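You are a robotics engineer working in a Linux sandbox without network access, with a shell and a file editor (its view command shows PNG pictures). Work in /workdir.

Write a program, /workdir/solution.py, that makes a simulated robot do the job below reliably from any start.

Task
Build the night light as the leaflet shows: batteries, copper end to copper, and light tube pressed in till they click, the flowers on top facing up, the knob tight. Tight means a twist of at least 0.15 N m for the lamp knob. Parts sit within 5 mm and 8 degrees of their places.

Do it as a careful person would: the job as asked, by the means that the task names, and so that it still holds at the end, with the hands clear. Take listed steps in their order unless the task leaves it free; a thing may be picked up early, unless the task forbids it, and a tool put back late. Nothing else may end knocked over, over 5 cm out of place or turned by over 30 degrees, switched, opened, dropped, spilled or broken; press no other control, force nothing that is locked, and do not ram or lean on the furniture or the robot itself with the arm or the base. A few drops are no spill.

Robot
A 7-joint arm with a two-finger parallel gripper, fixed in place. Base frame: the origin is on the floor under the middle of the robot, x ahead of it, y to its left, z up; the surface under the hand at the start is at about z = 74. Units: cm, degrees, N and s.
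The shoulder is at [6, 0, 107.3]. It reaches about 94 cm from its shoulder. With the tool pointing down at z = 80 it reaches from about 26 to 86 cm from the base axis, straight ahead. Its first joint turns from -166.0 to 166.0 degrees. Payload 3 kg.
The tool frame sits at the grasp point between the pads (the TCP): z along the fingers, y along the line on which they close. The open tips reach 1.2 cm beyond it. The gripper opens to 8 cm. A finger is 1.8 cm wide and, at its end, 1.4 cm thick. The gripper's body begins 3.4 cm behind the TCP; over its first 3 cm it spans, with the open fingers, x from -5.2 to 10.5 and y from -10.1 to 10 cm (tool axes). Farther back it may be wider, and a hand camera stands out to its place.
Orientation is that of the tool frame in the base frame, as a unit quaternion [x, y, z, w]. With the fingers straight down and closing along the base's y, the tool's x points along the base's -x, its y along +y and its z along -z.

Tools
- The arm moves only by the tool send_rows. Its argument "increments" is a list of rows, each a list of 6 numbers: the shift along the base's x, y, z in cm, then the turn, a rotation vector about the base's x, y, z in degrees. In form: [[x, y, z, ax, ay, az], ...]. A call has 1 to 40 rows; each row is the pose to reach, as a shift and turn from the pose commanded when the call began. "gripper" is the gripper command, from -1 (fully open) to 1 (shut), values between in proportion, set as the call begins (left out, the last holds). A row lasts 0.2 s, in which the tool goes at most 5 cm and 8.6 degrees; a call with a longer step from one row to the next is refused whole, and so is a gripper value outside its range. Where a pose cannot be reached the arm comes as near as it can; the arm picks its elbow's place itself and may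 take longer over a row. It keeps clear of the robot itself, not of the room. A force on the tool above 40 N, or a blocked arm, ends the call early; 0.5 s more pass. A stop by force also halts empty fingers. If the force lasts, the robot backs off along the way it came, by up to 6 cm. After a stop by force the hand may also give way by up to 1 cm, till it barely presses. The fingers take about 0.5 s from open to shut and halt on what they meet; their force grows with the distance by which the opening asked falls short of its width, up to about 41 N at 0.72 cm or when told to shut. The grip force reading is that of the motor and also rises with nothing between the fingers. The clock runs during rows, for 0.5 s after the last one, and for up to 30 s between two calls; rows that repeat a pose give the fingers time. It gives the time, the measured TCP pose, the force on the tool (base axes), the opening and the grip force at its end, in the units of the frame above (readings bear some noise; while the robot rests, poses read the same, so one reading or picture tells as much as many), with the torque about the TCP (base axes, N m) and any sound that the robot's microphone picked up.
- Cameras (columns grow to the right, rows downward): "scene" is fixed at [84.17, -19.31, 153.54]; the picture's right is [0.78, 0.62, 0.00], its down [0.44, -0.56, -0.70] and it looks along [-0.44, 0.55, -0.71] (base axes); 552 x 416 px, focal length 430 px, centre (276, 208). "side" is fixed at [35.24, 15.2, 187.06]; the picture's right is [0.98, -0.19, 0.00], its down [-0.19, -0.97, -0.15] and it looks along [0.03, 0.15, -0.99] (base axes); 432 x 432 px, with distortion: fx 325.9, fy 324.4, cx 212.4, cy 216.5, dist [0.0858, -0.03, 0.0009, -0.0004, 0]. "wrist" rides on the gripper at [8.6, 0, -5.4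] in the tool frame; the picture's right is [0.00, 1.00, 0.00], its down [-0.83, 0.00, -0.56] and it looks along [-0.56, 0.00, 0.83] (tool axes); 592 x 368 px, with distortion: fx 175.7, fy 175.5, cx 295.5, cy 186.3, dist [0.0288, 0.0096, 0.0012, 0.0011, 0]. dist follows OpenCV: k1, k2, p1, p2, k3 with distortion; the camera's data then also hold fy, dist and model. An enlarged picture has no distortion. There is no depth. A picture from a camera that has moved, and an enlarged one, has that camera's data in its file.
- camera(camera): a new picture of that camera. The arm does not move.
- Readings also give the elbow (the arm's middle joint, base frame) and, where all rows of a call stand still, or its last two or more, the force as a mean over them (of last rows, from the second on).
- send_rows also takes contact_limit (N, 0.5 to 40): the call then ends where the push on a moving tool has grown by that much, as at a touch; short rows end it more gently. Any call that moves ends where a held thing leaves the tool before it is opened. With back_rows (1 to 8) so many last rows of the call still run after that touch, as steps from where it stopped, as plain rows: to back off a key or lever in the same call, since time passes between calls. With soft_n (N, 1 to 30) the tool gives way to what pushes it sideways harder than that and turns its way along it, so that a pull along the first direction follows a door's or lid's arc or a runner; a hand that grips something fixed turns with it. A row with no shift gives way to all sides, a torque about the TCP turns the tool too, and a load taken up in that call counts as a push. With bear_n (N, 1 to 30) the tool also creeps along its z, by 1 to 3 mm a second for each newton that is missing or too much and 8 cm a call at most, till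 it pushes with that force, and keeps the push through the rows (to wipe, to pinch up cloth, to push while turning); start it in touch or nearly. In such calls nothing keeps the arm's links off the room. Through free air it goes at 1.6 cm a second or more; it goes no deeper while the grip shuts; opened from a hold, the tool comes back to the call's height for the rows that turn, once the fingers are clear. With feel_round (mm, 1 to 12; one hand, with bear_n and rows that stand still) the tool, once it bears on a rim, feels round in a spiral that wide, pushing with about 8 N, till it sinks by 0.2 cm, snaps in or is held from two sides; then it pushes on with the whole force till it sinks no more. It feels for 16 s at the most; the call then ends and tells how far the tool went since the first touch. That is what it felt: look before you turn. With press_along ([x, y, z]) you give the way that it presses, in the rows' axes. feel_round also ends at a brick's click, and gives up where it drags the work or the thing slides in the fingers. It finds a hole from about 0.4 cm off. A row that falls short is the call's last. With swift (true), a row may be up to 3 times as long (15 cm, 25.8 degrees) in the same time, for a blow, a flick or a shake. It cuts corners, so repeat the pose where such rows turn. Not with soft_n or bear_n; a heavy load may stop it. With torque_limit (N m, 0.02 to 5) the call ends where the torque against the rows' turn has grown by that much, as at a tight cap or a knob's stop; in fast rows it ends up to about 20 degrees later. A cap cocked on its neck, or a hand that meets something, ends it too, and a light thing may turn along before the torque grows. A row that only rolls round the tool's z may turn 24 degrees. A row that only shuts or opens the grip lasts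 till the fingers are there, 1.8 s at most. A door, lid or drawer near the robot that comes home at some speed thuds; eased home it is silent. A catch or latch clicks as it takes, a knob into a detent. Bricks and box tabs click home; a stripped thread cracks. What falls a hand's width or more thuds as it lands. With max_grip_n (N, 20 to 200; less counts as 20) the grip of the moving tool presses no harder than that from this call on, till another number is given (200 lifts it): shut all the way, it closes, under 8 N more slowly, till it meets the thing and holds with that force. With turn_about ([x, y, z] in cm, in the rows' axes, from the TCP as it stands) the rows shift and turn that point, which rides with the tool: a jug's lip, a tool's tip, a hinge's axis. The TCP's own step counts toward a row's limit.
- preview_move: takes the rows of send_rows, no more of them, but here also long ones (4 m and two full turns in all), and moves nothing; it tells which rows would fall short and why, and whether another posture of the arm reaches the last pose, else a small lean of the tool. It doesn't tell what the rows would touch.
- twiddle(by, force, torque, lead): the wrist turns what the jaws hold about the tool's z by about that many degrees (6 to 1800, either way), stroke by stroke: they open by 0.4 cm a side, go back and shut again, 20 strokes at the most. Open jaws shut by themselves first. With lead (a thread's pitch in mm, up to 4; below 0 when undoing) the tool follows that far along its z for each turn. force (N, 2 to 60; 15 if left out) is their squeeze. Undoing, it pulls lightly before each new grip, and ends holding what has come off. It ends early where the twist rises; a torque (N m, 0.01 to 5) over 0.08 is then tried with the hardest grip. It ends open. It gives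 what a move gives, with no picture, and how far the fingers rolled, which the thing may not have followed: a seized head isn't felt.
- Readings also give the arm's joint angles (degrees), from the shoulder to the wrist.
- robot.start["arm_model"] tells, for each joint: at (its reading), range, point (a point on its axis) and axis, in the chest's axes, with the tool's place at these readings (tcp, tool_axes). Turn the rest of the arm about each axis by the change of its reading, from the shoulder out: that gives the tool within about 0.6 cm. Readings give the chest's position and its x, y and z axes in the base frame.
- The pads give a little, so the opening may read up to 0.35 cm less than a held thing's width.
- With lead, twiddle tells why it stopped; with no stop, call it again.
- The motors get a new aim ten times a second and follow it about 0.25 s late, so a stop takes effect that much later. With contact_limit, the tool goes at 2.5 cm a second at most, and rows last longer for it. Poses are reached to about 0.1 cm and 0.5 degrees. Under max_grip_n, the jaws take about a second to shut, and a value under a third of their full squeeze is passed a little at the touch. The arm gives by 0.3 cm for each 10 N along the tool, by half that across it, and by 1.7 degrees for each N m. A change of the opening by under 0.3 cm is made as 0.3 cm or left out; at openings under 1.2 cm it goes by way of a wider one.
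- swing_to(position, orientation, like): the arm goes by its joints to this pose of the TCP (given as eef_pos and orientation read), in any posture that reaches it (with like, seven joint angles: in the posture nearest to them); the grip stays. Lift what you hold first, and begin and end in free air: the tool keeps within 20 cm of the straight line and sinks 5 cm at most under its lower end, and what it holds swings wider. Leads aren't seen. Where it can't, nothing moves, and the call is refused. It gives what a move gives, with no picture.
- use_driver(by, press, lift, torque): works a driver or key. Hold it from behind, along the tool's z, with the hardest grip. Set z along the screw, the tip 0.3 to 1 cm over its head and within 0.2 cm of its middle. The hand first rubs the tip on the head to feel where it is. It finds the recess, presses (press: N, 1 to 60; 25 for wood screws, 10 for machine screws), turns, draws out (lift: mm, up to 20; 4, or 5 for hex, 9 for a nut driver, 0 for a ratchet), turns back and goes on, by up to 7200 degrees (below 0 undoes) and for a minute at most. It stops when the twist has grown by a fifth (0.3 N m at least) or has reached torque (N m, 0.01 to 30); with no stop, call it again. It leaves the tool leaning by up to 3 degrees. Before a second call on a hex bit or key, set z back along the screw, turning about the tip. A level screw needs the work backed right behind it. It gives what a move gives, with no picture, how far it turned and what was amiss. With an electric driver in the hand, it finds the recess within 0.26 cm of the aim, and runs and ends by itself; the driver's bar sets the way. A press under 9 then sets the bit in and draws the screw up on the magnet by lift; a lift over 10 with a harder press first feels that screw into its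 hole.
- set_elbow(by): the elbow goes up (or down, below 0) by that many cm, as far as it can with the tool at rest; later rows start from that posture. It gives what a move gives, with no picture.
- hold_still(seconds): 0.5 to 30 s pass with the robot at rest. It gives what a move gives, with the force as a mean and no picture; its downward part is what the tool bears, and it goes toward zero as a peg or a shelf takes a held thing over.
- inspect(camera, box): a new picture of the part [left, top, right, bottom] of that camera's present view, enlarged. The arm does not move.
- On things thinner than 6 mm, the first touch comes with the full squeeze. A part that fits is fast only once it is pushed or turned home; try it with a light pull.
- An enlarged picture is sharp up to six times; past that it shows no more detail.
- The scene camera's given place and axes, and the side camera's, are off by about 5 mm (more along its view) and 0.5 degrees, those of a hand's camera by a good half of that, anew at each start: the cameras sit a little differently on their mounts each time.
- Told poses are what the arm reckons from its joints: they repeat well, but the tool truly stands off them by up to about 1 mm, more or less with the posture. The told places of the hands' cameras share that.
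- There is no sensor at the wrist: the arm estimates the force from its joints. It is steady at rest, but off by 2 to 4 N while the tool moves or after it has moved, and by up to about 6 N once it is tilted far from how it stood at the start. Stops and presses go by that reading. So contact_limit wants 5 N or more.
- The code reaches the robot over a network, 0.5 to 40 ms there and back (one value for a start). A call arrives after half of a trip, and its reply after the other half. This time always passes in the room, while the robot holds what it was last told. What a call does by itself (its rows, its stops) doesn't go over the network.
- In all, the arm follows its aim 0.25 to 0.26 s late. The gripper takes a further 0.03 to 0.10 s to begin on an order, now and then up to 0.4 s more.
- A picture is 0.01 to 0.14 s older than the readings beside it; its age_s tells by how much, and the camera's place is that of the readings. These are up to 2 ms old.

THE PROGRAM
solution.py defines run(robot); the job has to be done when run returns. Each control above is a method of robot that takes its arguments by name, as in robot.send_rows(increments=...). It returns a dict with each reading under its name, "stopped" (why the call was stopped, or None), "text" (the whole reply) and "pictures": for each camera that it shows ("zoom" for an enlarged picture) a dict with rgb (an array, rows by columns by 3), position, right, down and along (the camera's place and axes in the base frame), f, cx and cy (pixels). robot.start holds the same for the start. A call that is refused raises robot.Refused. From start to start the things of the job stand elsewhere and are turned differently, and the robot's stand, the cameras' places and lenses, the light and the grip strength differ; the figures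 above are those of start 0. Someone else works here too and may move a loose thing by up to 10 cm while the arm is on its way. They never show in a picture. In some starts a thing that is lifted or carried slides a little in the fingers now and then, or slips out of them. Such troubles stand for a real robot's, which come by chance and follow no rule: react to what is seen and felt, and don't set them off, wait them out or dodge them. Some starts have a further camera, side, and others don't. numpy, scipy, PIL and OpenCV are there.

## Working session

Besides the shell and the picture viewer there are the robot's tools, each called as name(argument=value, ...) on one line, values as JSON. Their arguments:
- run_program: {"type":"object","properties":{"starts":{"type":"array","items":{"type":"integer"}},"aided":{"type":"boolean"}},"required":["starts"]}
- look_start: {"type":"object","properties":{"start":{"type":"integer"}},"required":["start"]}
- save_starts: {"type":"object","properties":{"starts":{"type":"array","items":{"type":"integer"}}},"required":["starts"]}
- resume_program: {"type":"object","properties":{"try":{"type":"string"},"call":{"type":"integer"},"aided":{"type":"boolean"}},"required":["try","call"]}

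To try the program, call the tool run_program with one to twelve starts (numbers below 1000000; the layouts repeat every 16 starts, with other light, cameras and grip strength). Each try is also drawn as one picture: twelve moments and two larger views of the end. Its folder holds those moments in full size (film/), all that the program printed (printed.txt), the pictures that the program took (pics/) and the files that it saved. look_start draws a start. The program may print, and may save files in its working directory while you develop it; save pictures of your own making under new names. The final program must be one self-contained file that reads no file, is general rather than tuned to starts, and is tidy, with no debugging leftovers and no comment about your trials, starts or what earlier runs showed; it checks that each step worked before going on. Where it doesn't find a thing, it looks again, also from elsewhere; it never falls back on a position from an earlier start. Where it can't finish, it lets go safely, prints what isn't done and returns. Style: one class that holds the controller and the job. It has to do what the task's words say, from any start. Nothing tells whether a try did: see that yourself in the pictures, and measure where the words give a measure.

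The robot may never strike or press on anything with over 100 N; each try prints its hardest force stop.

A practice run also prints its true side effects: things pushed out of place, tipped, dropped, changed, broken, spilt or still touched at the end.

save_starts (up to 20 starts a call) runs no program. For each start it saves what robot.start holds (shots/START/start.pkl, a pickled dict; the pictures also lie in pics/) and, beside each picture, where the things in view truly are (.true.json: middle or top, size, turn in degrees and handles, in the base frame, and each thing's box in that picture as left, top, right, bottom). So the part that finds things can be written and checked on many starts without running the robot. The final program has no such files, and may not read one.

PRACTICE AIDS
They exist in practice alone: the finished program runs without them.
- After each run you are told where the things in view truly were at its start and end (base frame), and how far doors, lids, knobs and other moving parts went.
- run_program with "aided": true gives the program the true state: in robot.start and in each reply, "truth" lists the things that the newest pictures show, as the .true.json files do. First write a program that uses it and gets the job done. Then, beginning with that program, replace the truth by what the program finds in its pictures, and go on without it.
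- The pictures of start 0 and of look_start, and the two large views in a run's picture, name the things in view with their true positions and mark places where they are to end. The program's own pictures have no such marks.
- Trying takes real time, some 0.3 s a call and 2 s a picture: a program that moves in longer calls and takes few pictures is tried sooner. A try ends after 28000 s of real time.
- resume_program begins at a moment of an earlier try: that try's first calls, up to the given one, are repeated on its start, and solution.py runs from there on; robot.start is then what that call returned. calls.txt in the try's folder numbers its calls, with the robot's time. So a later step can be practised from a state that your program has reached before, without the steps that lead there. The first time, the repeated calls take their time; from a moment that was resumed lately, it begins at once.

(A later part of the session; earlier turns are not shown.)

```bash
cd /workdir && sed -n 1,520p job.py
```

```text
"""Builds the night light: batteries, cover, light tube, five rings and discs, washer, knob.

Every part is found by its colour, measured by fitting its outline in enlarged pictures of the
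hand's camera, measured once more in the hand, and checked in its place before the next is fetched.
Lengths are cm, angles degrees, poses 4 x 4 matrices; a part's z is its axis of revolution.
"""
from contextlib import suppress
from itertools import chain, islice, product
from types import SimpleNamespace

import cv2
import numpy as np
from scipy.spatial.distance import cdist
from scipy.spatial.transform import Rotation

X, Y, Z = np.eye(3)
inv = np.linalg.inv

TABLE, MAT = 74.0, 74.8
SURE, PLAIN = 0.4, 0.62     # how sure a fit has to be to count, and to leave no doubt
KNOB_TORQUE = 0.25
STIFFNESS = 25.0            # of the arm, N per cm


# ---------------------------------------------------------------- geometry

def unit(v):
    v = np.asarray(v, float)
    return v / np.maximum(np.linalg.norm(v, axis=-1, keepdims=True), 1e-12)


def norm(v):
    return float(np.linalg.norm(v))


def angle(a, b):
    return float(np.degrees(np.arccos(np.clip(unit(a) @ unit(b), -1, 1))))


def heading(v):
    return float(np.degrees(np.arctan2(v[1], v[0])))


def turn(axis, degrees):
    return cv2.Rodrigues(unit(axis) * np.radians(degrees))[0]


def turn_onto(a, b):
    """The least rotation that takes the direction a to b."""
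    axis = np.cross(a, b)
    if norm(axis) < 1e-9:
        axis = np.cross(a, X if abs(unit(a)[0]) < 0.9 else Y)
    return turn(axis, angle(a, b))


def pose(rotation=None, place=(0, 0, 0)):
    T = np.eye(4)
    if rotation is not None:
        T[:3, :3] = rotation
    T[:3, 3] = place
    return T


def shifted(T, by):
    return pose(T[:3, :3], T[:3, 3] + by)


def nudged(T, x):
    """T shifted by x[:3] and turned by the rotation vector x[3:] (radians), in its own axes."""
    return T @ pose(cv2.Rodrigues(np.asarray(x[3:], float))[0], x[:3])


def carry(T, points):
    return np.asarray(points, float) @ T[:3, :3].T + T[:3, 3]


def circle(radius, height, count):
    a = np.linspace(0, 2 * np.pi, count, endpoint=False)
    return np.c_[radius * np.cos(a), radius * np.sin(a), np.full(count, height)]


def lattice(*sides):
    return np.array(list(product(*sides)), float)


def lines(segments, gap):
    """Points and tangents along straight edges."""
    runs = [np.linspace(a, b, int(norm(b - a) / gap) + 2) for a, b in np.array(segments, float)]
    return np.vstack(runs), np.vstack([np.tile(unit(run[1] - run[0]), (len(run), 1)) for run in runs])


def frame(y, z, place):
    """The pose with these y and z axes."""
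    return pose(np.column_stack([np.cross(y, z), y, z]), place)


def apart(A, B):
    """How far two poses are apart: the distance and the angle."""
    return norm(A[:3, 3] - B[:3, 3]), np.degrees(norm(cv2.Rodrigues(A[:3, :3] @ B[:3, :3].T)[0]))


def pointing_down(yaw):
    """The tool's axes with the fingers down and the hand's camera looking toward yaw."""
    return turn(Z, yaw) @ np.diag([-1.0, 1.0, -1.0])


# ---------------------------------------------------------------- the parts and the hand

def solid(*profile):
    """A solid of revolution. Corners are (radius, height, shows as a line), outer side going up."""
    corners = np.array(profile, float)
    rh = corners[:, :2]
    along = np.roll(rh, -1, axis=0) - rh
    low, high, radius = rh[:, 1].min(), rh[:, 1].max(), rh[:, 0].max()
    section = np.zeros((int((high - low) * 50) + 5, int(radius * 50) + 5), np.uint8)
    cv2.fillPoly(section, [np.round((rh - (0, low)) * 50 + (0, 2)).astype(np.int32)], 1)
    skin = [circle(r, h, max(1, int(9 * r))) for a, d in zip(rh, along)
            for r, h in a + np.outer(np.arange(0, 1, 0.7 / max(norm(d), 0.7)), d)]
    return SimpleNamespace(rh=rh, lined=corners[:, 2] > 0, normals=unit(np.c_[along[:, 1], -along[:, 0]]),
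                           low=low, high=high, radius=radius, skin=np.vstack(skin),
                           section=cv2.erode(section, np.ones((5, 5), np.uint8)))


RING = solid((0.85, -0.9, 1), (1.4, -0.88, 1), (1.4, 0.88, 1), (0.85, 0.9, 1), (0.75, 0.8, 1), (0.75, -0.8, 1))
BATTERY = solid((0, -2.5, 0), (0.7, -2.48, 1), (0.7, 0.9, 1), (0.7, 2.36, 1), (0, 2.38, 0))
COVER = solid((1.1, 0, 0), (5.9, 0, 0), (5.9, 2.1, 0), (5.83, 2.26, 0), (5.6, 2.36, 0), (1.8, 2.7, 0),
              (1.79, 3.82, 1), (1.1, 3.84, 1))
TUBE = solid((0, -12.4, 0), (0.5, -12.4, 0), (0.5, -11.2, 0), (1.3, -11.2, 0), (1.3, -11.0, 1), (0.7, -11.0, 1),
             (0.7, -1.7, 1), (0.7, -0.5, 0), (0.38, 0, 1), (0, 0, 0))
DISC = solid((0.75, -0.06, 1), (6.0, -0.06, 1), (6.0, 0.06, 1), (0.75, 0.06, 1))
WASHER = solid((0.8, -0.1, 1), (1.5, -0.1, 1), (1.5, 0.1, 1), (0.8, 0.1, 1))
KNOB = solid((0.7, -1.0, 1), (1.39, -1.0, 1), (1.39, 0.85, 0), (1.3, 0.95, 1), (0, 0.95, 0), (0, 0.6, 0), (0.7, 0.6, 0))
FOOT = solid((0, 0, 0), (6.1, 0, 0), (6.1, 1.55, 0), (1.05, 1.6, 0), (1.05, 5.48, 1), (0.7, 5.5, 1), (0.53, 5.33, 1),
             (0.53, 4.2, 0), (0, 4.2, 0))

CLIP_EDGES = [((s * xa, ya, 1.8), (s * xb, yb, 1.8)) for s in (-1, 1) for xa, ya, xb, yb in (
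    (2.25, -2.7, 2.25, 2.7), (4.35, -2.7, 4.35, 2.7), (2.35, -2.82, 4.25, -2.82), (2.35, 2.82, 4.25, 2.82))]


def lies(level, *tilts):
    """Ways to lie, each a rotation and the level of the coloured spot; tilts are (degrees, directions)."""
    return [(turn(Z, 360 * k / count) @ turn(Y, tilt), level) for tilt, count in tilts for k in range(count)]


def band(radius, *heights):
    return np.vstack([circle(radius, h, 10) for h in heights])


def kind(shape, colours, radius, anchor, ways, patches, **rest):
    """A kind of part. It is spotted as a patch of these colours and radius, round the height anchor on its axis.

    patches are points that must show certain colours; a disc's back has the colour back. It may be off its ways to
    lie by tilt and spin. The pads take it at the height grip, where it is width wide, and reach depth beyond.
    two_faced parts fit either way up; one that slides lies free on the table.
    """
    return SimpleNamespace(**{**dict(shape=shape, colours=colours, radius=radius, anchor=anchor * Z, ways=ways,
                                     patches=patches, segments=(), tilt=10, spin=0.01, grip=0.0, depth=0.6,
                                     width=2 * shape.radius, two_faced=False, slides=False, back=None), **rest})


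RING_COLOURS = ("red", "orange", "yellow", "green", "blue")
KINDS = {
    "foot": kind(FOOT, "black", 5.8, 1.6, [(turn(Z, a), 75.6) for a in range(0, 360, 8)],
                 [(circle(5.4, 1.6, 24), "black"), (lattice((-3.6, -3, 3, 3.6), (-2.2, -1, 0, 1, 2.2), (1.8,)), "grey azure"),
                  (lattice((-3.3, 3.3), (3.3, 3.55, 3.8), (1.6,)), "red copper")],
                 segments=CLIP_EDGES, tilt=0.01, spin=6),
    "battery": kind(BATTERY, "azure", 0.9, -0.8, lies(75.4, (90, 24)),
                    [(band(0.3, -2, -1.2, -0.4, 0.3), "azure"), (band(0.3, 1.4, 2), "copper")], depth=0.25, slides=True),
    "cover": kind(COVER, "white", 5.6, 2.0, lies(76.7, (0, 1), (7, 4)), [(band(4, 2.3), "grey"), (band(5.3, 1.2), "grey")],
                  tilt=5, grip=3.3, depth=0.5, width=3.55),
    "tube": kind(TUBE, "brass", 0.8, -0.9, lies(86.6, (0, 1)) + lies(75.5, (93, 36)),
                 [(band(0.3, -0.5, -1.2), "brass copper"), (band(0.3, -3, -5, -7, -9), "grey")], tilt=3, grip=-3.1, width=1.4),
    "washer": kind(WASHER, "red", 1.4, 0, lies(75.9, (0, 1)) + lies(74.9, (0, 1)) + lies(75.4, (30, 4)),
                   [(circle(1.15, 0, 20), "red")], tilt=6, depth=0.45, two_faced=True),
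    "knob": kind(KNOB, "black", 1.4, 0, lies(75.7, (0, 1), (24, 4), (90, 6)), [(band(1.0, -0.6, 0.6), "black")],
                 grip=0.1, slides=True),
    "disc": kind(DISC, "red", 5.5, 0, lies(74.9, (0, 1), (10, 6)), [(band(5, 0), "red"), (band(2.5, 0), "red")],
                 tilt=4, depth=3.3, two_faced=True),
    "flower disc": kind(DISC, "black violet green", 5.5, 0, lies(74.9, (0, 1), (10, 6)),
                        [(band(5.5, 0), "black violet green")], tilt=4, depth=2.1, back="red"),
    **{f"{colour} ring": kind(RING, colour, 1.4, 0, lies(75.5, (0, 1), (24, 5), (90, 5)),
                              [(band(1.1, -0.6, 0.6), colour)], two_faced=True, slides=True) for colour in RING_COLOURS}}


def step(name, kind, height, rest=0.0):
    """A step of the leaflet: the part's place is at height over the foot's bottom; it first comes to rest above that."""
    return SimpleNamespace(name=name, sort=kind, kind=KINDS[kind], height=height, rest=rest)


STEPS = [step("first battery", "battery", 2.58, 0.8), step("second battery", "battery", 2.58, 0.8),
         step("cover", "cover", 1.6), step("tube", "tube", 16.75, 0.1),
         *(part for k, colour in enumerate(RING_COLOURS) for part in (
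             step(f"{colour} ring", f"{colour} ring", 6.66 + 1.92 * k),
             step(f"mirror disc {k + 1}", "disc", 7.62 + 1.92 * k) if k < 4 else step("flower disc", "flower disc", 15.3))),
         step("washer", "washer", 15.46), step("knob", "knob", 16.58, 0.8)]
STEP = {part.name: part for part in STEPS}
DISCS = [part.name for part in STEPS if part.kind.shape is DISC]


def lamp_kind(count):
    """The lamp as it shows after that many steps: its top wide part and what stands on that."""
    if count < 3:
        return KINDS["foot"]
    wide = max(i for i in range(count) if STEPS[i].kind.shape.radius > 5)
    base, top = STEPS[wide].kind, STEPS[wide].height + STEPS[wide].kind.shape.high
    if base.shape is COVER:
        profile = [(0, 0, 0), (6.1, 0, 0), (6.1, 1.55, 0)] + [(r, h + 1.6, r < 1.795) for r, h in COVER.rh[1:-1]]
    else:
        profile = [(0, top - 0.12, 0), (6, top - 0.12, 0), (6, top, 1)]
    for part in STEPS[wide + 1:count]:
        radius, height = (1.3, 5.75) if part.sort == "tube" else (part.kind.shape.radius, part.height + part.kind.shape.high)
        profile, top = profile + [(radius, top, 1), (radius, height, 1)], height
    if count == 3:
        profile += [(1.05, 5.45, 1), (1.05, 5.5, 1), (0.7, 5.5, 1), (0.53, 5.33, 1), (0.53, 4.2, 0), (0, 4.2, 0)]
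    elif top < 16:
        profile += [(0.7, top, 1), (0.7, max(15.05, top + 0.01), 1), (0.7, 16.25, 0), (0.38, 16.75, 1), (0, 16.75, 0)]
    else:
        profile += [(0, top, 0)]
    anchor = np.mean([part.height for part in STEPS[:count] if part.kind is base]) + base.anchor[2]
    return kind(solid(*profile), base.colours, base.radius, anchor, lies(TABLE + anchor, (0, 1)),
                [(points + STEPS[wide].height * Z, colours) for points, colours in base.patches], tilt=0.01)


# The leaflet's board: its frame has its origin amid the lower edge, y up the page and z toward the reader.
LEAFLET = np.array([(-21, 0, -0.5), (21, 32.3, 0)])
LEAFLET_LEAN = turn(X, 55)
DISC_LEVEL, DISC_SPACING = 81.2, 5.6

# The hand's camera in the tool frame, as it is told; the true one is measured against the pads.
MOUNT = pose(np.array([[0, -0.8269, -0.5624], [1, 0, 0], [0, -0.5624, 0.8269]]), (8.6, 0, -5.43))

PAD_EDGES = [((0.875, 4.948, -0.5), (0.875, 4.948, 0.65)), ((0.875, 5.435, -0.5), (0.875, 5.435, 0.65)),
             ((0.8, 4.82, -0.63), (-0.7, 4.82, -0.63)), ((0.875, 4.85, 0.927), (0.875, 4.1, 0.907)),
             ((-0.875, 4.75, -0.605), (-0.875, 4.1, -0.605))]

FINGER = [((-0.9, 0, -0.6), (0.9, 1.47, 1.2)), ((-1.0, 0.9, -1.0), (1.0, 1.72, -0.6)),
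          ((-1.05, 0.9, -1.5), (1.05, 2.1, -1.0)), ((-1.2, 1.2, -3.4), (1.2, 2.7, -1.5))]
BODY = [((-2.2, -10.2, -6), (2.2, 10.2, -3.4)), ((-3.2, -10.3, -11.5), (3.2, 10.3, -6)),
        ((-5.4, -1.8, -8.5), (-3, 1.8, -4.5)), ((-4.6, -9.3, -16), (4.6, 10, -11)),
        ((3, -0.7, -10), (8, 0.7, -6.3)), ((7, -1.5, -8.6), (10.8, 1.5, -4.8))]


def bounds(shape):
    return np.array([(-shape.radius, -shape.radius, shape.low), (shape.radius, shape.radius, shape.high)])


def hand_boxes(width):
    """Boxes (low corner, high corner) in the tool frame: eight for the fingers, then the body's."""
    right = np.array(FINGER, float) + (0, width / 2, 0)
    left = np.sort(right * (1, -1, 1), axis=1)
    return np.concatenate([right, left, BODY])


# ---------------------------------------------------------------- pictures

def make_view(picture, fix, gain):
    """A picture with its camera; fix corrects the camera's told pose, gain its colour cast."""
    told = pose(np.column_stack([picture["right"], picture["down"], picture["along"]]), picture["position"])
    rgb = cv2.GaussianBlur(np.asarray(picture["rgb"], np.float32) / 255, (0, 0), 0.8)
    rgb = np.clip(rgb * np.float32(gain), 0, 1)
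    return SimpleNamespace(
        rgb=rgb, lab=cv2.cvtColor(rgb, cv2.COLOR_RGB2Lab),
        pose=told @ fix, told=told, screens=[], size=np.array(rgb.shape[1::-1]),
        f=np.array([picture["f"], picture.get("fy", picture["f"])]),
        centre=np.array([picture["cx"], picture["cy"]]) - 0.5,
        dist=np.asarray(picture.get("dist", np.zeros(5)), float))


def project(view, points):
    q = (np.asarray(points, float) - view.pose[:3, 3]) @ view.pose[:3, :3]
    xy = np.clip(q[..., :2] / np.maximum(q[..., 2:], 1e-3), -5, 5)
    if view.dist.any():
        k1, k2, p1, p2, k3 = view.dist
        x, y = xy[..., 0], xy[..., 1]
        r2 = x * x + y * y
        g = 1 + r2 * (k1 + r2 * (k2 + r2 * k3))
        xy = np.stack([x * g + 2 * p1 * x * y + p2 * (r2 + 2 * x * x),
                       y * g + p1 * (r2 + 2 * y * y) + 2 * p2 * x * y], axis=-1)
    return xy * view.f + view.centre


def rays(view, pixels):
    xy = (np.asarray(pixels, float).reshape(-1, 2) - view.centre) / view.f
    if view.dist.any():
        xy = cv2.undistortPoints(xy[:, None], np.eye(3), view.dist)[:, 0]
    return unit(np.c_[xy, np.ones(len(xy))] @ view.pose[:3, :3].T)


def at_height(view, pixel, z):
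    eye, ray = view.pose[:3, 3], rays(view, pixel)[0]
    return eye + ray * (z - eye[2]) / min(ray[2], -1e-3)


def pixels_per_cm(view, point):
    return view.f[0] / max((point - view.pose[:3, 3]) @ view.pose[:3, 2], 1.0)


def sample(image, pixels):
    p = np.asarray(pixels, np.float32)
    return cv2.remap(image, p[..., 0], p[..., 1], cv2.INTER_LINEAR, borderMode=cv2.BORDER_REPLICATE)


def in_sight(view, points):
    """Which points lie in the picture and aren't behind one of its screens (the hand, the leaflet)."""
    uv = project(view, points)
    seen = np.all((uv > 3) & (uv < view.size - 4), axis=-1)
    for T, boxes in view.screens:
        eye = carry(inv(T), view.pose[:3, 3])
        way = carry(inv(T), points) - eye + 1e-9
        for low, high in boxes:
            a, b = (low - eye) / way, (high - eye) / way
            enter, leave = np.minimum(a, b).max(-1), np.maximum(a, b).min(-1)
            seen &= ~((enter < leave) & (enter < 0.995) & (leave > 0))
    return seen


def colour_gain(picture):
    """The gains that make the pale things in a picture (floor, wall, paper, fingers) grey."""
    rgb, gain = np.asarray(picture["rgb"], float)[::3, ::3].reshape(-1, 3) + 1, np.ones(3)
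    for most in (0.28, 0.16, 0.1):
        top, least = (rgb * gain).max(1), (rgb * gain).min(1)
        pale = rgb[(top - least < most * top) & (top > 90) & (rgb.max(1) < 250)]
        if len(pale) > 200:
            gain = np.median(pale.mean(1, keepdims=True) / pale, axis=0)
    return gain


# hue from, hue to, saturation from, saturation to, value from, value to
COLOURS = {
    "red": (-22, 15, 0.2, 1, 0.12, 1), "orange": (15, 37, 0.54, 1, 0.2, 1), "yellow": (42, 72, 0.25, 1, 0.25, 1),
    "green": (90, 165, 0.2, 1, 0.1, 1), "blue": (214, 250, 0.33, 1, 0.1, 1), "azure": (192, 219, 0.38, 1, 0.15, 1),
    "copper": (10, 34, 0.45, 1, 0.2, 1), "brass": (35, 58, 0.5, 1, 0.15, 1), "wood": (20, 42, 0.2, 0.6, 0.2, 1),
    "black": (0, 360, 0, 0.4, 0, 0.4), "grey": (0, 360, 0, 0.2, 0.38, 1), "white": (0, 360, 0, 0.15, 0.5, 1),
    "violet": (255, 325, 0.12, 1, 0.25, 1)}


def coloured(view, pixels, colours):
    """1 where the picture has one of the colours at these pixels (rows by columns by 2)."""
    h, s, v = np.moveaxis(cv2.cvtColor(sample(view.rgb, pixels), cv2.COLOR_RGB2HSV), -1, 0)
    mask = np.zeros(h.shape, bool)
    for h0, h1, s0, s1, v0, v1 in (COLOURS[colour] for colour in colours.split()):
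        mask |= ((h - h0) % 360 <= h1 - h0) & (s >= s0) & (s <= s1) & (v >= v0) & (v <= v1)
    return mask.astype(np.float32)


def share(view, points, colours):
    """The share of the points in sight that have one of the colours, for each row of points."""
    rows = points.reshape(-1, *points.shape[-2:])
    seen = in_sight(view, rows)
    shares = (coloured(view, project(view, rows), colours) * seen).sum(1) / np.maximum(seen.sum(1), 0.3 * seen.shape[1])
    return shares.reshape(points.shape[:-2])


def spots(view, middle, half, colours, radius):
    """Places on the level of middle, best first, where a patch has the colours and its surround hasn't."""
    cell = max(half / 120, radius / 7)
    a = np.arange(-half, half, cell)
    grid = middle + np.stack([*np.meshgrid(a, a), np.zeros((len(a), len(a)))], axis=-1)
    mask = coloured(view, project(view, grid), colours) * in_sight(view, grid)
    a = cell * np.arange(-int((1.5 * radius + 2) / cell), int((1.5 * radius + 2) / cell) + 1)
    r = np.hypot(*np.meshgrid(a, a))
    core, rim = (r <= radius).astype(np.float32), ((r > 1.25 * radius + 0.9) & (r <= a[-1])).astype(np.float32)
    worth = cv2.filter2D(mask, -1, core / core.sum() - 1.3 * rim / rim.sum(), borderType=cv2.BORDER_CONSTANT)
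    found = []
    while len(found) < 5 and worth.max() > 0.22:
        peak = grid[np.unravel_index(worth.argmax(), worth.shape)]
        near = np.linalg.norm(grid - peak, axis=-1) < 2 * radius + 0.5
        found.append(grid[near & (worth > 0.85 * worth.max())].mean(0))
        worth[near] = 0
    return found


# ---------------------------------------------------------------- fitting outlines

def outline(shape, T, view):
    """Points and tangents, in the solid's frame, of the edges that it shows to the camera."""
    eye = carry(inv(T), view.pose[:3, 3])
    gap = max(0.13, shape.radius / 16)
    points, tangents = [], []
    for i, (r, h) in enumerate(shape.rh):
        if r > 0:
            out = circle(1, 0, int(np.clip(6.3 * r / gap, 30, 100)))
            before, after = (nr * (out @ eye - r) + nh * (eye[2] - h) > 0 for nr, nh in shape.normals[[i - 1, i]])
            out = out[(before != after) | (before & shape.lined[i])]
            points.append(out * r + h * Z)
            tangents.append(np.cross(Z, out))
        (nr, nh), (r2, h2) = shape.normals[i], shape.rh[(i + 1) % len(shape.rh)]
        cosine = (nr * r - nh * (eye[2] - h)) / (nr * np.hypot(*eye[:2]) + 1e-9)
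        if nr > 0.1 and abs(cosine) < 1 and h2 - h > 0.3:
            count = int(np.clip((h2 - h) / gap, 3, 40))
            s = (np.arange(count)[:, None] + 0.5) / count
            for a in np.arctan2(eye[1], eye[0]) + np.arccos(cosine) * np.array([-1, 1]):
                out = np.array([np.cos(a), np.sin(a), 0])
                start, end = out * r + h * Z, out * r2 + h2 * Z
                points.append(start + s * (end - start))
                tangents.append(np.tile(unit(end - start), (count, 1)))
    points, tangents = np.vstack(points), np.vstack(tangents)
    steps = np.geomspace(0.1, 2 * shape.radius + shape.high - shape.low, 24)
    walk = points[:, None] + steps[:, None] * unit(eye - points)[:, None]
    cells = np.stack([np.hypot(walk[..., 0], walk[..., 1]) * 50, (walk[..., 2] - shape.low) * 50 + 2], axis=-1)
    keep = ~sample(shape.section, cells).any(axis=1) & in_sight(view, carry(T, points))
    return points[keep], tangents[keep]


def snap(view, points, tangents, reach):
    """The picture's edge across each expected edge point: its pixel, its normal and its clearness."""
    uv = project(view, points)
    along = unit(project(view, points + 0.01 * tangents) - uv)
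    across = np.c_[-along[:, 1], along[:, 0]]
    steps = np.arange(-np.ceil(reach) - 2, np.ceil(reach) + 2.5)
    line = uv[:, None] + steps[:, None] * across[:, None]
    profile = sum(sample(view.lab, line + k * along[:, None]) for k in (-1.5, 0, 1.5)) / 3
    slope = np.linalg.norm(profile[:, 2:] - profile[:, :-2], axis=2)
    mid = slope[:, 1:-1]
    peak = (mid >= slope[:, :-2]) & (mid > slope[:, 2:])
    i, k = np.arange(len(uv)), (peak * mid / (mid + 8) * np.exp(-0.7 * (steps[2:-2] / reach) ** 2)).argmax(1)
    a, b, c = slope[i, k], slope[i, k + 1], slope[i, k + 2]
    offset = steps[k + 2] + np.clip(0.5 * (a - c) / np.minimum(a - 2 * b + c, -1e-6), -0.5, 0.5)
    return uv + offset[:, None] * across, across, peak[i, k] * b ** 2 / (b ** 2 + 9)


def fit(views, edges, start, spread, reach, rounds=8):
    """Moves a thing from the pose start till its edges lie on those of the views.

    edges(T, view) gives its edge points and tangents. spread is how far it may be off along and
    about its own axes, reach how far (cm) its edges may be. Returns the pose and the share of its
    edges that were met.
    """
    x, spread = np.zeros(6), np.r_[spread[:3], np.radians(spread[3:])]
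    for part in np.r_[np.linspace(0, 1, rounds - 1), 1]:
        T = nudged(start, x)
        trials = [nudged(start, x + 1e-3 * step) for step in np.diag(spread)]
        rows = []
        for view in views:
            points, tangents = edges(T, view)
            if len(points) < 8:
                continue
            world = carry(T, points)
            scale = pixels_per_cm(view, world.mean(0))
            close = max(1.5, 0.04 * scale)
            span = close * max(reach * scale / close, 1) ** (1 - part)
            found, across, clear = snap(view, world, tangents @ T[:3, :3].T, span)
            uv = project(view, world)
            slopes = [np.sum((project(view, carry(t, points)) - uv) * across, 1) * 1e3 for t in trials]
            rows.append(np.c_[np.column_stack(slopes) / span, np.sum((uv - found) * across, 1) / span, clear])
        if not rows:
            return start, 0.0
        rows = np.vstack(rows)
        J, miss, clear = rows[:, :6], rows[:, 6], rows[:, 7]
        step = np.zeros(6)
        for width in (1.0, 0.6, 0.4, 0.4):
            weight = clear / (1 + ((miss + J @ step) / width) ** 2) ** 2
            step = -np.linalg.solve(J.T @ (weight[:, None] * J) + np.eye(6), J.T @ (weight * miss) + x / spread)
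        x = x + step * spread
    return nudged(start, x), float(np.mean(clear * np.exp(-((miss + J @ step) / 0.8) ** 2)))


def best_fit(views, edges, starts, spread, reach):
    """The best of the fits from several starting poses."""
    rough = sorted((fit(views, edges, T, spread, reach, 6) for T in starts), key=lambda f: -f[1])
    return max((fit(views, edges, T, spread, reach / 2) for T, _ in rough[:3]), key=lambda f: f[1])


def edges_of(shape, offset=np.eye(4), segments=()):
    """The edge function of a solid that stands at offset in the fitted frame, and of further straight edges."""
    def edges(T, view):
        points, tangents = outline(shape, T @ offset, view)
        points, tangents = carry(offset, points), tangents @ offset[:3, :3].T
        if len(segments):
            more, along = lines(segments, 0.2)
            seen = in_sight(view, carry(T, more))
            points, tangents = np.vstack([points, more[seen]]), np.vstack([tangents, along[seen]])
        return points, tangents
    return edges




# ---------------------------------------------------------------- finding things

def camera_fix(view):
    """How the hand's camera truly sits, from a view of the open pads, and how well their edges were met."""
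    edges = np.array(PAD_EDGES)
    model = lines(carry(inv(MOUNT), np.vstack([edges, edges * (1, -1, 1)])), 0.06)
    starts = [nudged(view.told, [*by, 0, 0, 0]) for by in lattice((-0.3, 0, 0.3), (-0.3, 0, 0.3), (-0.6, 0, 0.6))]
    T, score = best_fit([view], lambda T, view: model, starts, [0.3, 0.3, 0.4, 0.2, 0.2, 0.2], 0.25)
    return inv(T) @ view.told, score


def colour_match(view, kind, T):
    """How well the part's colours show where they should; a disc that is seen edge-on shows none."""
    facing = unit(view.pose[:3, 3] - T[:3, 3]) @ T[:3, 2]
    if kind.shape is DISC and abs(facing) < 0.2:
        return 1.0
    shares = [share(view, carry(T, points), kind.back if kind.back and facing < 0 else colours) for points, colours in kind.patches]
    return float(np.mean(np.minimum(1.0, np.array(shares) / 0.6)) ** 2)


def spill(view, kind, T):
    """The share of the part's colour just outside its outline."""
    hull = cv2.convexHull(project(view, carry(T, kind.shape.skin)).astype(np.float32))[:, 0]
    around = np.vstack([hull + k * (np.roll(hull, 1, axis=0) - hull) for k in (0, 0.25, 0.5, 0.75)])
    around += unit(around - around.mean(0)) * 0.35 * pixels_per_cm(view, T[:3, 3])
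    return float(coloured(view, around[None], kind.colours).mean())


def measure(views, kind, starts, slack=0.5):
    """The part's pose near one of the starting poses, and how sure that is (0 to 1)."""
    spread = [slack, slack, slack, kind.tilt, kind.tilt, kind.spin]
    T, score = best_fit(views, edges_of(kind.shape, segments=kind.segments), starts, spread, slack * (0.8 + kind.radius / 6))
    return T, score * max(colour_match(view, kind, T) for view in views)


def grounded(view, kind, T):
    """T, moved along the line of sight till the part rests on the table or on a mat, if it nearly does."""
    low, sight = carry(T, kind.shape.skin)[:, 2].min(), T[:3, 3] - view.pose[:3, 3]
    short = (MAT if low > (TABLE + MAT) / 2 else TABLE) - low
    return shifted(T, sight * short / sight[2]) if kind.slides and abs(short) < 0.4 else T
```

```bash
cd /workdir && sed -n 520,1000p job.py
```

```text
def recognise(view, kind, spot):
    """The pose of a part of this kind whose colour shows at the spot, and how sure that is."""
    ways, found = [(R, level) for R, level in kind.ways if abs(level - spot[2]) < 3], []
    for tried in (4, 1) if len(ways) > 12 else (12,):
        starts = [pose(R, at_height(view, project(view, spot), level) - R @ kind.anchor) for R, level in ways]
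        starts.sort(key=lambda T: -sum(share(view, carry(T, points), colours) for points, colours in kind.patches))
        T, sure = measure([view], kind, starts[:tried])
        found.append((T, sure * (1 - 0.6 * spill(view, kind, T))))
        spot = carry(T, kind.anchor)
        if not 0.15 < sure < PLAIN:
            break
    return max(found, key=lambda f: f[1])


def find_leaflet(view, foot, bearing):
    """The leaflet's board and how well its edges were met. It leans back behind the foot, with wood along its edges."""
    def edges(T, view):
        seen = in_sight(view, carry(T, border))
        return border[seen], along[seen]

    page = lattice(np.linspace(-20, 20, 9), (1, 6), (0,))
    around = np.vstack([lattice(np.linspace(-20, 20, 9), (-1.2,), (0,)), lattice((-22.2, 22.2), (1, 3, 5, 7), (0,))])
    poses = np.array([pose(turn(Z, bearing - 90 + yaw), [*foot[:2], TABLE]) @ pose(None, (side, back, 0))
                      for yaw, side, back in product(range(-30, 31, 3), range(-24, 25, 2), np.arange(6.6, 30, 1.2))])
    on, beside = (points @ (poses[:, :3, :3] @ LEAFLET_LEAN).transpose(0, 2, 1) + poses[:, None, :3, 3] for points in (page, around))
    rough = poses[(share(view, beside, "wood") * share(view, on, "grey black")).argmax()]
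    corners = np.array([(-21, 20, 0), (-21, 0, 0), (21, 0, 0), (21, 20, 0)]) @ LEAFLET_LEAN.T
    border, along = lines(list(zip(corners, corners[1:])), 0.5)
    T, score = best_fit([view], edges, [rough], [1.5, 1.5, 0.01, 0.01, 0.01, 3], 1.5)
    return T @ pose(LEAFLET_LEAN), score


def rack_discs(rack):
    """The five discs' poses; the rack's frame lies amid the mirror discs, with z toward the front."""
    return [rack @ pose(None, (1.5 - k) * DISC_SPACING * Z) for k in range(5)]


def find_rack(view, middle):
    """The rack's frame, from the red that its four mirror discs show, and how well they cover it."""
    pixels = np.stack(np.meshgrid(*(np.arange(n) for n in view.size)), axis=-1)
    red = cv2.morphologyEx(coloured(view, pixels, "red").astype(np.uint8), cv2.MORPH_OPEN, np.ones((2, 2)))
    labels, stats = cv2.connectedComponentsWithStats(cv2.dilate(red, np.ones((15, 15))))[1:3]
    if len(stats) < 2:
        return None, 0.0
    red = (red > 0) & (labels == 1 + stats[1:, cv2.CC_STAT_AREA].argmax())
    centre, tried = at_height(view, pixels[red].mean(0), DISC_LEVEL), []
    for bearing in heading(middle) + np.arange(-60, 61, 4):
        rack = frame(Z, -turn(Z, bearing)[:, 0], centre)
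        for _ in range(4):
            drawn = np.zeros(red.shape, np.uint8)
            for disc in rack_discs(rack)[:4]:
                cv2.fillPoly(drawn, [np.round(project(view, carry(disc, circle(6, 0, 24)))).astype(np.int32)], 1)
            if drawn.any():
                tried.append((rack, float((red & (drawn > 0)).sum() / (red | (drawn > 0)).sum())))
                rack = shifted(rack, centre - at_height(view, pixels[drawn > 0].mean(0), DISC_LEVEL))
    return max(tried, key=lambda t: t[1], default=(None, 0.0))


def rack_edges(rack, view):
    """The upper rims of the five discs, in the rack's frame."""
    rim = circle(6, 0, 60)
    rim = rim[rim[:, 1] > -1]
    points = np.vstack([carry(disc, rim) for disc in rack_discs(np.eye(4))])
    seen = in_sight(view, carry(rack, points))
    return points[seen], np.tile(np.cross(Z, rim / 6), (5, 1))[seen]


def leaning(T):
    """Poses near T of a disc that stands in its slot: rolled along it, and leaning either way."""
    across = unit(T[:3, 2] * (1, 1, 0))
    along, foot = np.cross(Z, across), T[:3, 3] - 6 * unit(Z - T[:3, 2] * T[2, 2])
    for roll, lean in product((-2.4, -1.2, 0, 1.2, 2.4), (-16, -8, 0, 8, 16)):
        up = turn(along, lean) @ Z
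        yield frame(up, turn(along, lean) @ across, foot + roll * along + 6 * up)


def rim_tangent(centre, side):
    """Where the hand's camera sees a held disc's rim end, and the rim's outward normal there (tool frame)."""
    way = (centre - MOUNT[:3, 3]) * (1, 0, 1)
    out = turn(Y, side * (90 + np.degrees(np.arcsin(6 / norm(way))))) @ unit(way)
    return centre + 6 * out, out


def rim_overshoot(view, tool, end, out):
    """How far beyond end the thin line of an edge-on rim runs, or None.

    Before its end the line has two edges and nothing crosses it; at the end an edge crosses it, and its own stop.
    """
    def edges(axis, by, contrast):
        change = np.linalg.norm(np.roll(strip, by, axis) - np.roll(strip, -by, axis), axis=2) ** 3
        return change / (change + contrast ** 3)

    def traced(image, rows, bends):
        return np.array([np.roll(image, (row, bend), (0, 1)) for row, bend in zip(rows, bends)])

    along, across = np.arange(-3.5, 2.4, 0.025), np.arange(-0.48, 0.48, 0.02)
    strip = sample(view.lab, project(view, carry(tool, end + along[:, None, None] * out + across[:, None] * Y)))
    left, right, crossing = np.roll(edges(1, 1, 6), 3, 1), np.roll(edges(1, 1, 6), -3, 1), edges(0, 2, 8)
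    line = np.minimum(left, right) / 2 + (left + right) / 4
    eye, rows = carry(inv(tool), view.pose[:3, 3]), np.arange(3, 60)
    nearer = np.sqrt(12 * 0.025 * rows)
    bends = np.round(eye[1] * nearer / (norm(end - eye) - nearer) / 0.02).astype(int)
    before, after = traced(line, rows, bends), traced(line, range(-8, -2), [0] * 6)
    worth = (before.mean(0) + before[:7].mean(0)) / 2 * (1 - after.mean(0)) * crossing
    worth = (worth * (1 - 0.6 * traced(crossing, rows[2:], bends[2:]).max(0)))[50:-10, 19:30].max(1)
    best = (worth * (1 + 0.6 * np.exp(-(along[50:-10] / 0.3) ** 2))).argmax()
    return along[50 + best] if worth[best] > 0.15 else None


# ---------------------------------------------------------------- the arm

def arm_of(start):
    model = start["arm_model"]
    chest = pose(np.transpose(start["chest axes"]), start["chest position"])
    axes = Rotation.from_matrix(np.transpose(model["tool_axes"])).as_matrix()
    return SimpleNamespace(at=np.array(model["at"]), range=np.array(model["range"]), points=carry(chest, model["point"]),
                           axes=unit(np.array(model["axis"]) @ chest[:3, :3].T), tool=chest @ pose(axes, model["tcp"]))


def arm_at(arm, joints):
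    """The tool's pose at these joint angles, and a point and the direction of each joint's axis."""
    turns = Rotation.from_rotvec(arm.axes * np.radians(joints - arm.at)[:, None]).as_matrix()
    R, t, points, axes = np.eye(3), np.zeros(3), np.zeros((7, 3)), np.zeros((7, 3))
    for i, step in enumerate(turns):
        points[i], axes[i] = R @ arm.points[i] + t, R @ arm.axes[i]
        R = R @ step
        t = points[i] - R @ arm.points[i]
    return pose(R, t) @ arm.tool, points, axes


def in_reach(arm, goal):
    """Whether the arm is long enough for the tool to have this pose."""
    shoulder, elbow, wrist = carry(inv(goal), arm.points[0]), arm.points[3], carry(inv(arm.tool), arm.points[5])
    length = norm(elbow - arm.points[0]) + norm(elbow - arm.points[5])
    return np.hypot(norm(shoulder[:2]) - norm(wrist[:2]), shoulder[2] - wrist[2]) < length - 0.6


def joints_for(arm, goal, joints=None):
    """Joint angles that reach goal with the elbow up and well within their ranges, or None."""
    if not in_reach(arm, goal):
        return None
    low, high = arm.range[:, 0] + 6, arm.range[:, 1] - 6
    low[2:4], high[2:4] = (-45, 42), (45, min(high[3], 162))
    fresh = joints is None
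    if fresh:
        bearing = heading(goal[:3, 3] - 20 * goal[:3, 2] - arm.points[0])
        sideways = goal[:3, 2] @ turn(Z, bearing)[:, 1]
        joints = np.array([bearing, 25, 0, 105, 90 * sideways, 50 + 25 * abs(sideways), 0])
        T = arm_at(arm, joints)[0]
        across = turn_onto(T[:3, 2], goal[:3, 2]) @ T[:3, :2]
        joints[6] = (heading(goal[:3, 0] @ across) - low[6] + 22) % 360 + low[6] - 22
    joints = np.clip(joints, low, high)
    for _ in range(30):
        T, points, axes = arm_at(arm, joints)
        miss = np.r_[(goal[:3, 3] - T[:3, 3]) / 30, cv2.Rodrigues(goal[:3, :3] @ T[:3, :3].T)[0][:, 0]]
        if norm(miss) < 1e-3:
            return joints
        J = np.vstack([np.cross(axes, T[:3, 3] - points).T / 30, axes.T])
        free = np.array([1, 1, 0.15, 1, 1, 1, 1])
        for _ in range(2):
            step = free * (J.T @ np.linalg.solve((J * free) @ J.T + 1e-4 * np.eye(6), miss))
            free[np.where(step > 0, joints >= high, joints <= low)] = 0
        joints = np.clip(joints + np.degrees(step) / max(1, 2.5 * norm(step)), low, high)
    return None


def arm_balls(arm, joints):
    """Middles and radii of balls that cover the forearm and the wrist."""
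    tool, points, axes = arm_at(arm, joints)
    elbow, wrist, forearm, side = points[3], points[5], axes[4], axes[5]
    links = [(elbow, wrist, 6.0), (wrist + 7.5 * side, wrist + 4 * side - 18 * forearm, 5.7),
             (wrist, carry(tool, -21 * Z), 5.7), (carry(tool, -25 * Z), carry(tool, -13 * Z), 5.2)]
    return np.vstack([np.c_[np.linspace(a, b, 6), np.full(6, radius)] for a, b, radius in links])


def strain(arm, joints):
    """How awkward a posture is: elbow aside, arm stretched, or a joint near its end."""
    spare = np.minimum(joints - arm.range[:, 0], arm.range[:, 1] - joints)
    return abs(joints[2]) / 20 + max(0, 62 - joints[3]) / 15 + np.maximum(0, 25 - spare).sum() / 15


# ---------------------------------------------------------------- room to move

def box_gap(points, T, boxes):
    """The least distance (5 at most) from the points to boxes that stand in the frame T; below 0 within them."""
    local = (points - T[:3, 3]) @ T[:3, :3]
    local = local[np.all((local > boxes[:, 0].min(0) - 5) & (local < boxes[:, 1].max(0) + 5), axis=1)]
    out = np.maximum(boxes[:, :1] - local, local - boxes[:, 1:])
    clear = np.maximum(out, 0)
    gap = np.sqrt(np.einsum("ijk,ijk->ij", clear, clear).min(initial=25))
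    return float(gap if gap > 0 else out.max(-1).min())


def part_gap(points, T, shape):
    """The least distance from the points to the cylinder round a part."""
    x, y, z = carry(inv(T), points).T
    beyond = np.maximum(np.maximum(shape.low - z, z - shape.high), 0)
    return float(np.hypot(np.maximum(np.hypot(x, y) - shape.radius, 0), beyond).min(initial=5))


def arm_gap(points, arm, joints):
    balls = arm_balls(arm, joints)
    return float(min((cdist(points, balls[:, :3]) - balls[:, 3]).min(initial=5), (balls[:, 2] - balls[:, 3]).min() - MAT))


def lowest(T, boxes):
    return float(T[2, 3] + (boxes * T[2, :3]).min(1).sum(1).min())


def within(points, place, distance):
    return points[np.linalg.norm(points - place, axis=1) < distance]


def hidden(points, tool, place, margin=1.6):
    """Whether some of the points stand between the hand's camera and the place."""
    way = (tool @ MOUNT)[:3, 3] - place
    along = (points - place) @ unit(way)
    aside = np.linalg.norm(points - place - along[:, None] * unit(way), axis=1)
    return bool(np.any((along > 1.5) & (along < norm(way)) & (aside < margin)))


def backed(tool, by):
    return shifted(tool, -by * tool[:3, 2])


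def span(kind, in_hand):
    """How far the part keeps the pads apart, held by its faces or by its sides."""
    return kind.shape.high - kind.shape.low if abs(in_hand[1, 2]) > 0.7 else kind.width


def squared(kind, in_hand):
    """The part's pose in the tool frame once the pads have squared it and drawn it to their middle."""
    middle = carry(in_hand, kind.grip * Z)
    axis = np.sign(in_hand[1, 2]) * Y if abs(in_hand[1, 2]) > 0.7 else unit(in_hand[:3, 2] * (1, 0, 1))
    R = turn_onto(in_hand[:3, 2], axis) @ in_hand[:3, :3]
    return pose(R, middle * (1, 0, 1) - R @ (kind.grip * Z))


def grip_depth(kind):
    """How far beyond the TCP the gripped point of the part's axis lies."""
    return (kind.shape.radius if kind.shape is DISC else 0) + 1.2 - kind.depth


JITTERS = np.random.default_rng(0).uniform((-0.25, -0.15, -0.3, -0.05, -0.05, -0.09), (0.25, 0.15, 0, 0.05, 0.05, 0.09), (300, 6))


def grasps(kind, T):
    """Ways to take the part from above, the plainest first: how awkward each is, the tool's pose and its opening.

    In the awkward ones the closing pads tip the part a little, or push it to their middle.
    """
    axis, middle, ways = T[:3, 2], carry(T, kind.grip * Z), []
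    if kind.shape is DISC or kind.shape is BATTERY:
        level = unit(axis * (1, 1, 1 if kind.shape is DISC else 0.5))
        ways += [(abs(pitch) / 15, y, turn(y, pitch) @ unit(y * y[2] - Z)) for y in (level, -level) for pitch in range(-48, 49, 6)]
    if kind.shape is not DISC:
        up = axis if axis[2] > 0 else -axis
        across = unit(np.cross(up, Z)) if up[2] < 0.99 else T[:3, 0]
        for spin in range(0, 360, 10):
            y = turn(up, spin) @ across
            for pitch in range(-135, 136, 5):
                z = turn(y, pitch) @ -up
                if z[2] < -0.65:
                    ways.append((min(abs(pitch), angle(z, -Z) + 10) / 15 + 0.4 * (pitch % 10 + spin % 20 > 0), y, z))
    radius = kind.shape.radius if kind.shape is DISC else 0
    variants = list(product((0, -7, 7, -14, 14), (0, -2, 2)[:1 + 2 * kind.slides], (1.8, 0.8)))
    extras = [abs(roll) / 4 + 1.2 * abs(aside) + 0.8 * (spare < 1) for roll, aside, spare in variants]
    costs = np.add.outer([way[0] for way in ways], extras)
    for i, k in zip(*np.unravel_index(np.argsort(costs, axis=None), costs.shape)):
        (_, y, z), (roll, aside, spare) = ways[i], variants[k]
        depth = grip_depth(kind) - 0.25 * (kind.shape is BATTERY and abs(y @ axis) < 0.5)
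        tool, pivot = frame(y, z, middle + aside * y - depth * z), middle - radius * Z
        R = turn(tool[:3, 0], roll)
        tool = pose(R, pivot - R @ pivot) @ tool
        opening = span(kind, inv(tool) @ T) + 2 * abs(aside) + (4 * radius + 2) * np.sin(np.radians(abs(roll))) + spare
        if opening <= 8 and tool[2, 2] < -0.65:
            yield costs[i, k], tool, max(1.3, opening)


def berth(seats, entry, **rest):
    """Where a part may be put: poses that are all the same to it, and heights above them.

    At entry the part comes level with what stands round, at mouth it may meet a rim, and at rest it comes to rest.
    From highest down it may be let go, and if it sticks below enough it is in. The tool's z rises by steepest at most.
    The part may have to be held by_faces, and aside from the berth for the camera to see that.
    """
    return SimpleNamespace(**{**dict(seats=seats, entry=entry, mouth=entry, rest=0.0, highest=0.3, enough=0.0,
                                     steepest=0.3, by_faces=False, aside=0.0), **rest})


def overlooking(berth, tool):
    """The pose from which the berth is measured before the part goes in with the tool at that pose."""
    return shifted(tool, (berth.entry + 5) * Z - berth.aside * unit(tool[:3, 0] * (1, 1, 0)))


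def spun(T, two_faced=False, step=10):
    return [T @ pose(turn(Z, spin) @ turn(X, flip)) for flip in (0, 180)[:1 + two_faced] for spin in range(0, 360, step)]


def berth_in_lamp(part, lamp, built):
    """The part's place in the lamp; built are the poses of the parts that are there already."""
    if part.sort == "battery":
        clips = [side for side in (-1, 1) if not (built and built[0][0, 3] * side > 0)]
        seats = [T for side in clips for T in spun(lamp @ pose(turn(X, -90), (3.3 * side, 0, part.height)), step=5)]
        return berth(seats, 3.6, mouth=1.6, rest=part.rest, highest=part.rest, steepest=-0.9, by_faces=True)
    seats = spun(lamp @ pose(None, part.height * Z), part.kind.two_faced)
    entry = (5.5 if len(built) < 4 else 16.75) - part.kind.shape.low - part.height
    if len(built) < 4 or part.rest:
        return berth(seats, entry, rest=part.rest, highest=part.rest, aside=7.0 * (part.sort == "cover"))
    return berth(seats, entry, highest=entry - 0.45, enough=entry - 1.2)


def berth_at_home(kind, home):
    """The slot, stand or peg that a part came in. A disc may reach its bottom early, having slid in the fingers."""
    seats = spun(home, kind.two_faced, 4)
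    if kind.shape is DISC:
        return berth(seats, 1.6 + kind.depth, enough=kind.depth, steepest=-0.6)
    return berth(seats, 1.4, highest=0.6, enough=0.6)


def berth_on_table(kind, place, tilt):
    """A free place on the table, with the part's axis tilted from the upright by that much."""
    ways = [turn(Z, yaw) @ turn(Y, tilt) for yaw in range(0, 360, 45 if tilt else 360)]
    height = TABLE - (kind.shape.skin @ ways[0][2]).min()
    return berth([T for R in ways for T in spun(pose(R, [*place[:2], height]), kind.two_faced, 15)], 2.0, mouth=0.0, enough=0.8, steepest=-0.6)


# ---------------------------------------------------------------- the job

class NightLight:
    """The controller and the job. A step that goes wrong raises RuntimeError and is begun again."""

    def __init__(self, robot):
        self.robot, self.reading, self.arm = robot, robot.start, arm_of(robot.start)
        self.fix, self.gain, self.bias, self.lens = np.eye(4), np.ones(3), np.zeros(3), None
        self.lamp = self.leaflet = self.slots = None
        self.loose, self.last_seen = {}, {}     # parts that wait: their poses, and where they last were
        self.built = []                         # poses of the parts in the lamp, in the foot's frame
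        self.homes, self.holders = {}, {}       # poses of parts in their stands and slots, and points on those
        self.held = self.in_hand = None         # the step whose part is held, and its pose in the tool frame
        self.taken_at = self.taken_from = None  # the tool's pose when it took that part, and the part's
        self.put_at = self.seat = None          # the same where it is put in the lamp
        self.clicked, self.misses = False, []   # whether that part has clicked home; grasps that did not work

    # ------------------------------------------------------------ moving

    @property
    def tool(self):
        return pose(Rotation.from_quat(self.reading["orientation"]).as_matrix(), self.reading["eef_pos"] + self.bias)

    @property
    def joints(self):
        return np.array(self.reading["joint angles"])

    def call(self, control, **arguments):
        """Works a control and notes a click or a lost part. Returns why the call was stopped, if it was."""
        self.reading = getattr(self.robot, control)(**arguments)
        stopped = self.reading["stopped"] or ""
        self.clicked |= any(sound in str(self.reading.get("heard", "")) for sound in ("snap", "click"))
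        if self.held and ("left the tool" in stopped or self.reading["width"] < 0.6 * span(self.held.kind, self.in_hand) - 0.1):
            self.last_seen[self.held.name], self.held = self.tool @ self.in_hand, None
            raise RuntimeError("it slipped out of the fingers")
        return stopped

    def move(self, goal, stride=4.0, touch=None):
        """Goes straight to goal. With touch (N) it stops at a contact, and tells whether it met none."""
        shift = goal[:3, 3] - self.tool[:3, 3]
        spin = np.degrees(cv2.Rodrigues(goal[:3, :3] @ self.tool[:3, :3].T)[0][:, 0])
        count = min(40, int(max(norm(shift) / stride, norm(spin) / 7)) + 1)
        rows = np.outer(np.arange(1, count + 1) / count, np.r_[shift, spin]).tolist()
        stopped = self.call("send_rows", increments=rows, **({"contact_limit": touch} if touch else {}))
        if stopped and not touch:
            raise RuntimeError(f"the arm was stopped ({stopped})")
        return not stopped

    def feel(self, goal, stride=0.4):
        """Goes gently to goal, unless a contact stops it twice at one place. Tells whether it got there."""
        stop = None
        for _ in range(4):
            if self.move(goal, stride, touch=6):
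                return True
            if stop is not None and apart(self.tool, stop)[0] < 0.3:
                break
            stop = self.tool
        return False

    def settle(self, goal):
        """Goes to goal and takes out what the arm falls short."""
        for _ in range(2):
            self.move(goal, 2.0)
            distance, degrees = apart(self.tool, goal)
            if distance < 0.1 and degrees < 0.6:
                return
        if distance > 0.25 or degrees > 1.5:
            raise RuntimeError("the hand does not get where it should")

    def push(self, rest):
        """How much harder the tool presses down than when the force read rest."""
        return self.reading["force"][2] - rest

    def ease_off(self, rest):
        self.call("send_rows", increments=[[0, 0, max(0, self.push(rest)) / STIFFNESS, 0, 0, 0]])

    def open(self, width):
        self.held = None
        self.call("send_rows", increments=[[0] * 6], gripper=float(np.clip(1 - width / 4, -1, 1)))

    def shut(self, force):
        self.call("send_rows", increments=[[0] * 6], gripper=1.0, max_grip_n=force)

    def swing(self, joints, splits=3):
        """Goes to a posture by the joints, in legs that stay near a straight line. Tells whether there was a way."""
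        path = np.array([arm_at(self.arm, q)[0][:3, 3] for q in np.linspace(self.joints, joints, 9)])
        bent = (np.linalg.norm(path - np.linspace(path[0], path[-1], 9), axis=1).max() > 12
                or path[:, 2].min() < path[[0, -1], 2].min() - 3)
        if not (bent and splits):
            goal = arm_at(self.arm, joints)[0]
            with suppress(self.robot.Refused):
                stopped = self.call("swing_to", position=goal[:3, 3].tolist(), like=joints.tolist(),
                                    orientation=Rotation.from_matrix(goal[:3, :3]).as_quat().tolist())
                if stopped:
                    raise RuntimeError(f"the arm was stopped ({stopped})")
                return True
        return splits > 0 and self.swing((self.joints + joints) / 2, splits - 1) and self.swing(joints, splits - 1)

    def obstacles(self, but=None):
        """Points on all that is known to stand on the table."""
        clouds = [np.zeros((0, 3)), *self.holders.values()]
        clouds += [carry(T, STEP[name].kind.shape.skin) for name, T in self.loose.items() if name != but]
        if self.lamp is not None:
            clouds.append(carry(self.lamp, FOOT.skin))
            clouds += [carry(self.lamp @ T, part.kind.shape.skin) for part, T in zip(STEPS, self.built)]
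        if self.seat is not None and not self.held:
            clouds.append(carry(self.seat, STEPS[len(self.built)].kind.shape.skin))
        if self.leaflet is not None:
            clouds.append(carry(self.leaflet, lattice(np.linspace(-21.7, 21.7, 36), np.linspace(0, 33, 27), (0.6,))))
        return np.vstack(clouds)

    def summit(self, T, radius):
        """The height of the tallest thing within radius of the upright through T."""
        points = self.obstacles()
        return points[np.linalg.norm((points - T[:3, 3])[:, :2], axis=1) < radius, 2].max(initial=MAT + 2)

    def room(self, points, joints):
        """The least room round the arm, the hand and what it holds, in this posture."""
        tool, boxes = arm_at(self.arm, joints)[0], hand_boxes(self.reading["width"])
        gaps = [box_gap(points, tool, boxes), arm_gap(points, self.arm, joints), lowest(tool, boxes) - MAT - 2]
        if self.held:
            T, shape = tool @ self.in_hand, self.held.kind.shape
            gaps += [part_gap(points, T, shape), carry(T, shape.skin)[:, 2].min() - MAT - 2]
        return min(gaps)

    def is_clear(self, points, start, end, widening):
        """Whether the way by the joints has 3 cm of room, or near its ends about as much as they have."""
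        length = apart(arm_at(self.arm, start)[0], arm_at(self.arm, end)[0])[0] + np.abs(end - start).max() / 4
        first, last = self.room(points, start), self.room(points, end)
        for s in np.linspace(0, 1, int(length / 2.5) + 3)[1:-1]:
            needed = min(3, 0.7 * first + widening * length * s, 0.7 * last + widening * length * (1 - s))
            if self.room(points, start + s * (end - start)) < needed - 0.05:
                return False
        return True

    def reach(self, goal):
        """Goes to goal by the joints, rising first and coming down last as far as is needed. Tells whether it could."""
        joints, points = joints_for(self.arm, goal), self.obstacles()
        if joints is None:
            return False
        ends = []
        for q in (self.joints, joints):
            T = arm_at(self.arm, q)[0]
            inward = unit((self.arm.points[0] - T[:3, 3]) * (1, 1, 0))
            lifts = [(up + back, joints_for(self.arm, shifted(T, up * Z + back * inward), q))
                     for up, back in ((6, 0), (12, 0), (6, 5), (12, 8), (18, 4), (18, 16), (24, 24)) if T[2, 3] + up < 122]
            ends.append([(0, q)] + [(cost + 5, via) for cost, via in lifts
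                                    if via is not None and self.is_clear(points, q, via, 0)])
        for (rise, first), (sink, last) in sorted(product(*ends), key=lambda pair: pair[0][0] + pair[1][0]):
            if self.is_clear(points, first, last, 0.25):
                return all(self.swing(q) for q in [first] * (rise > 0) + [last] + [joints] * (sink > 0))
        return False
```

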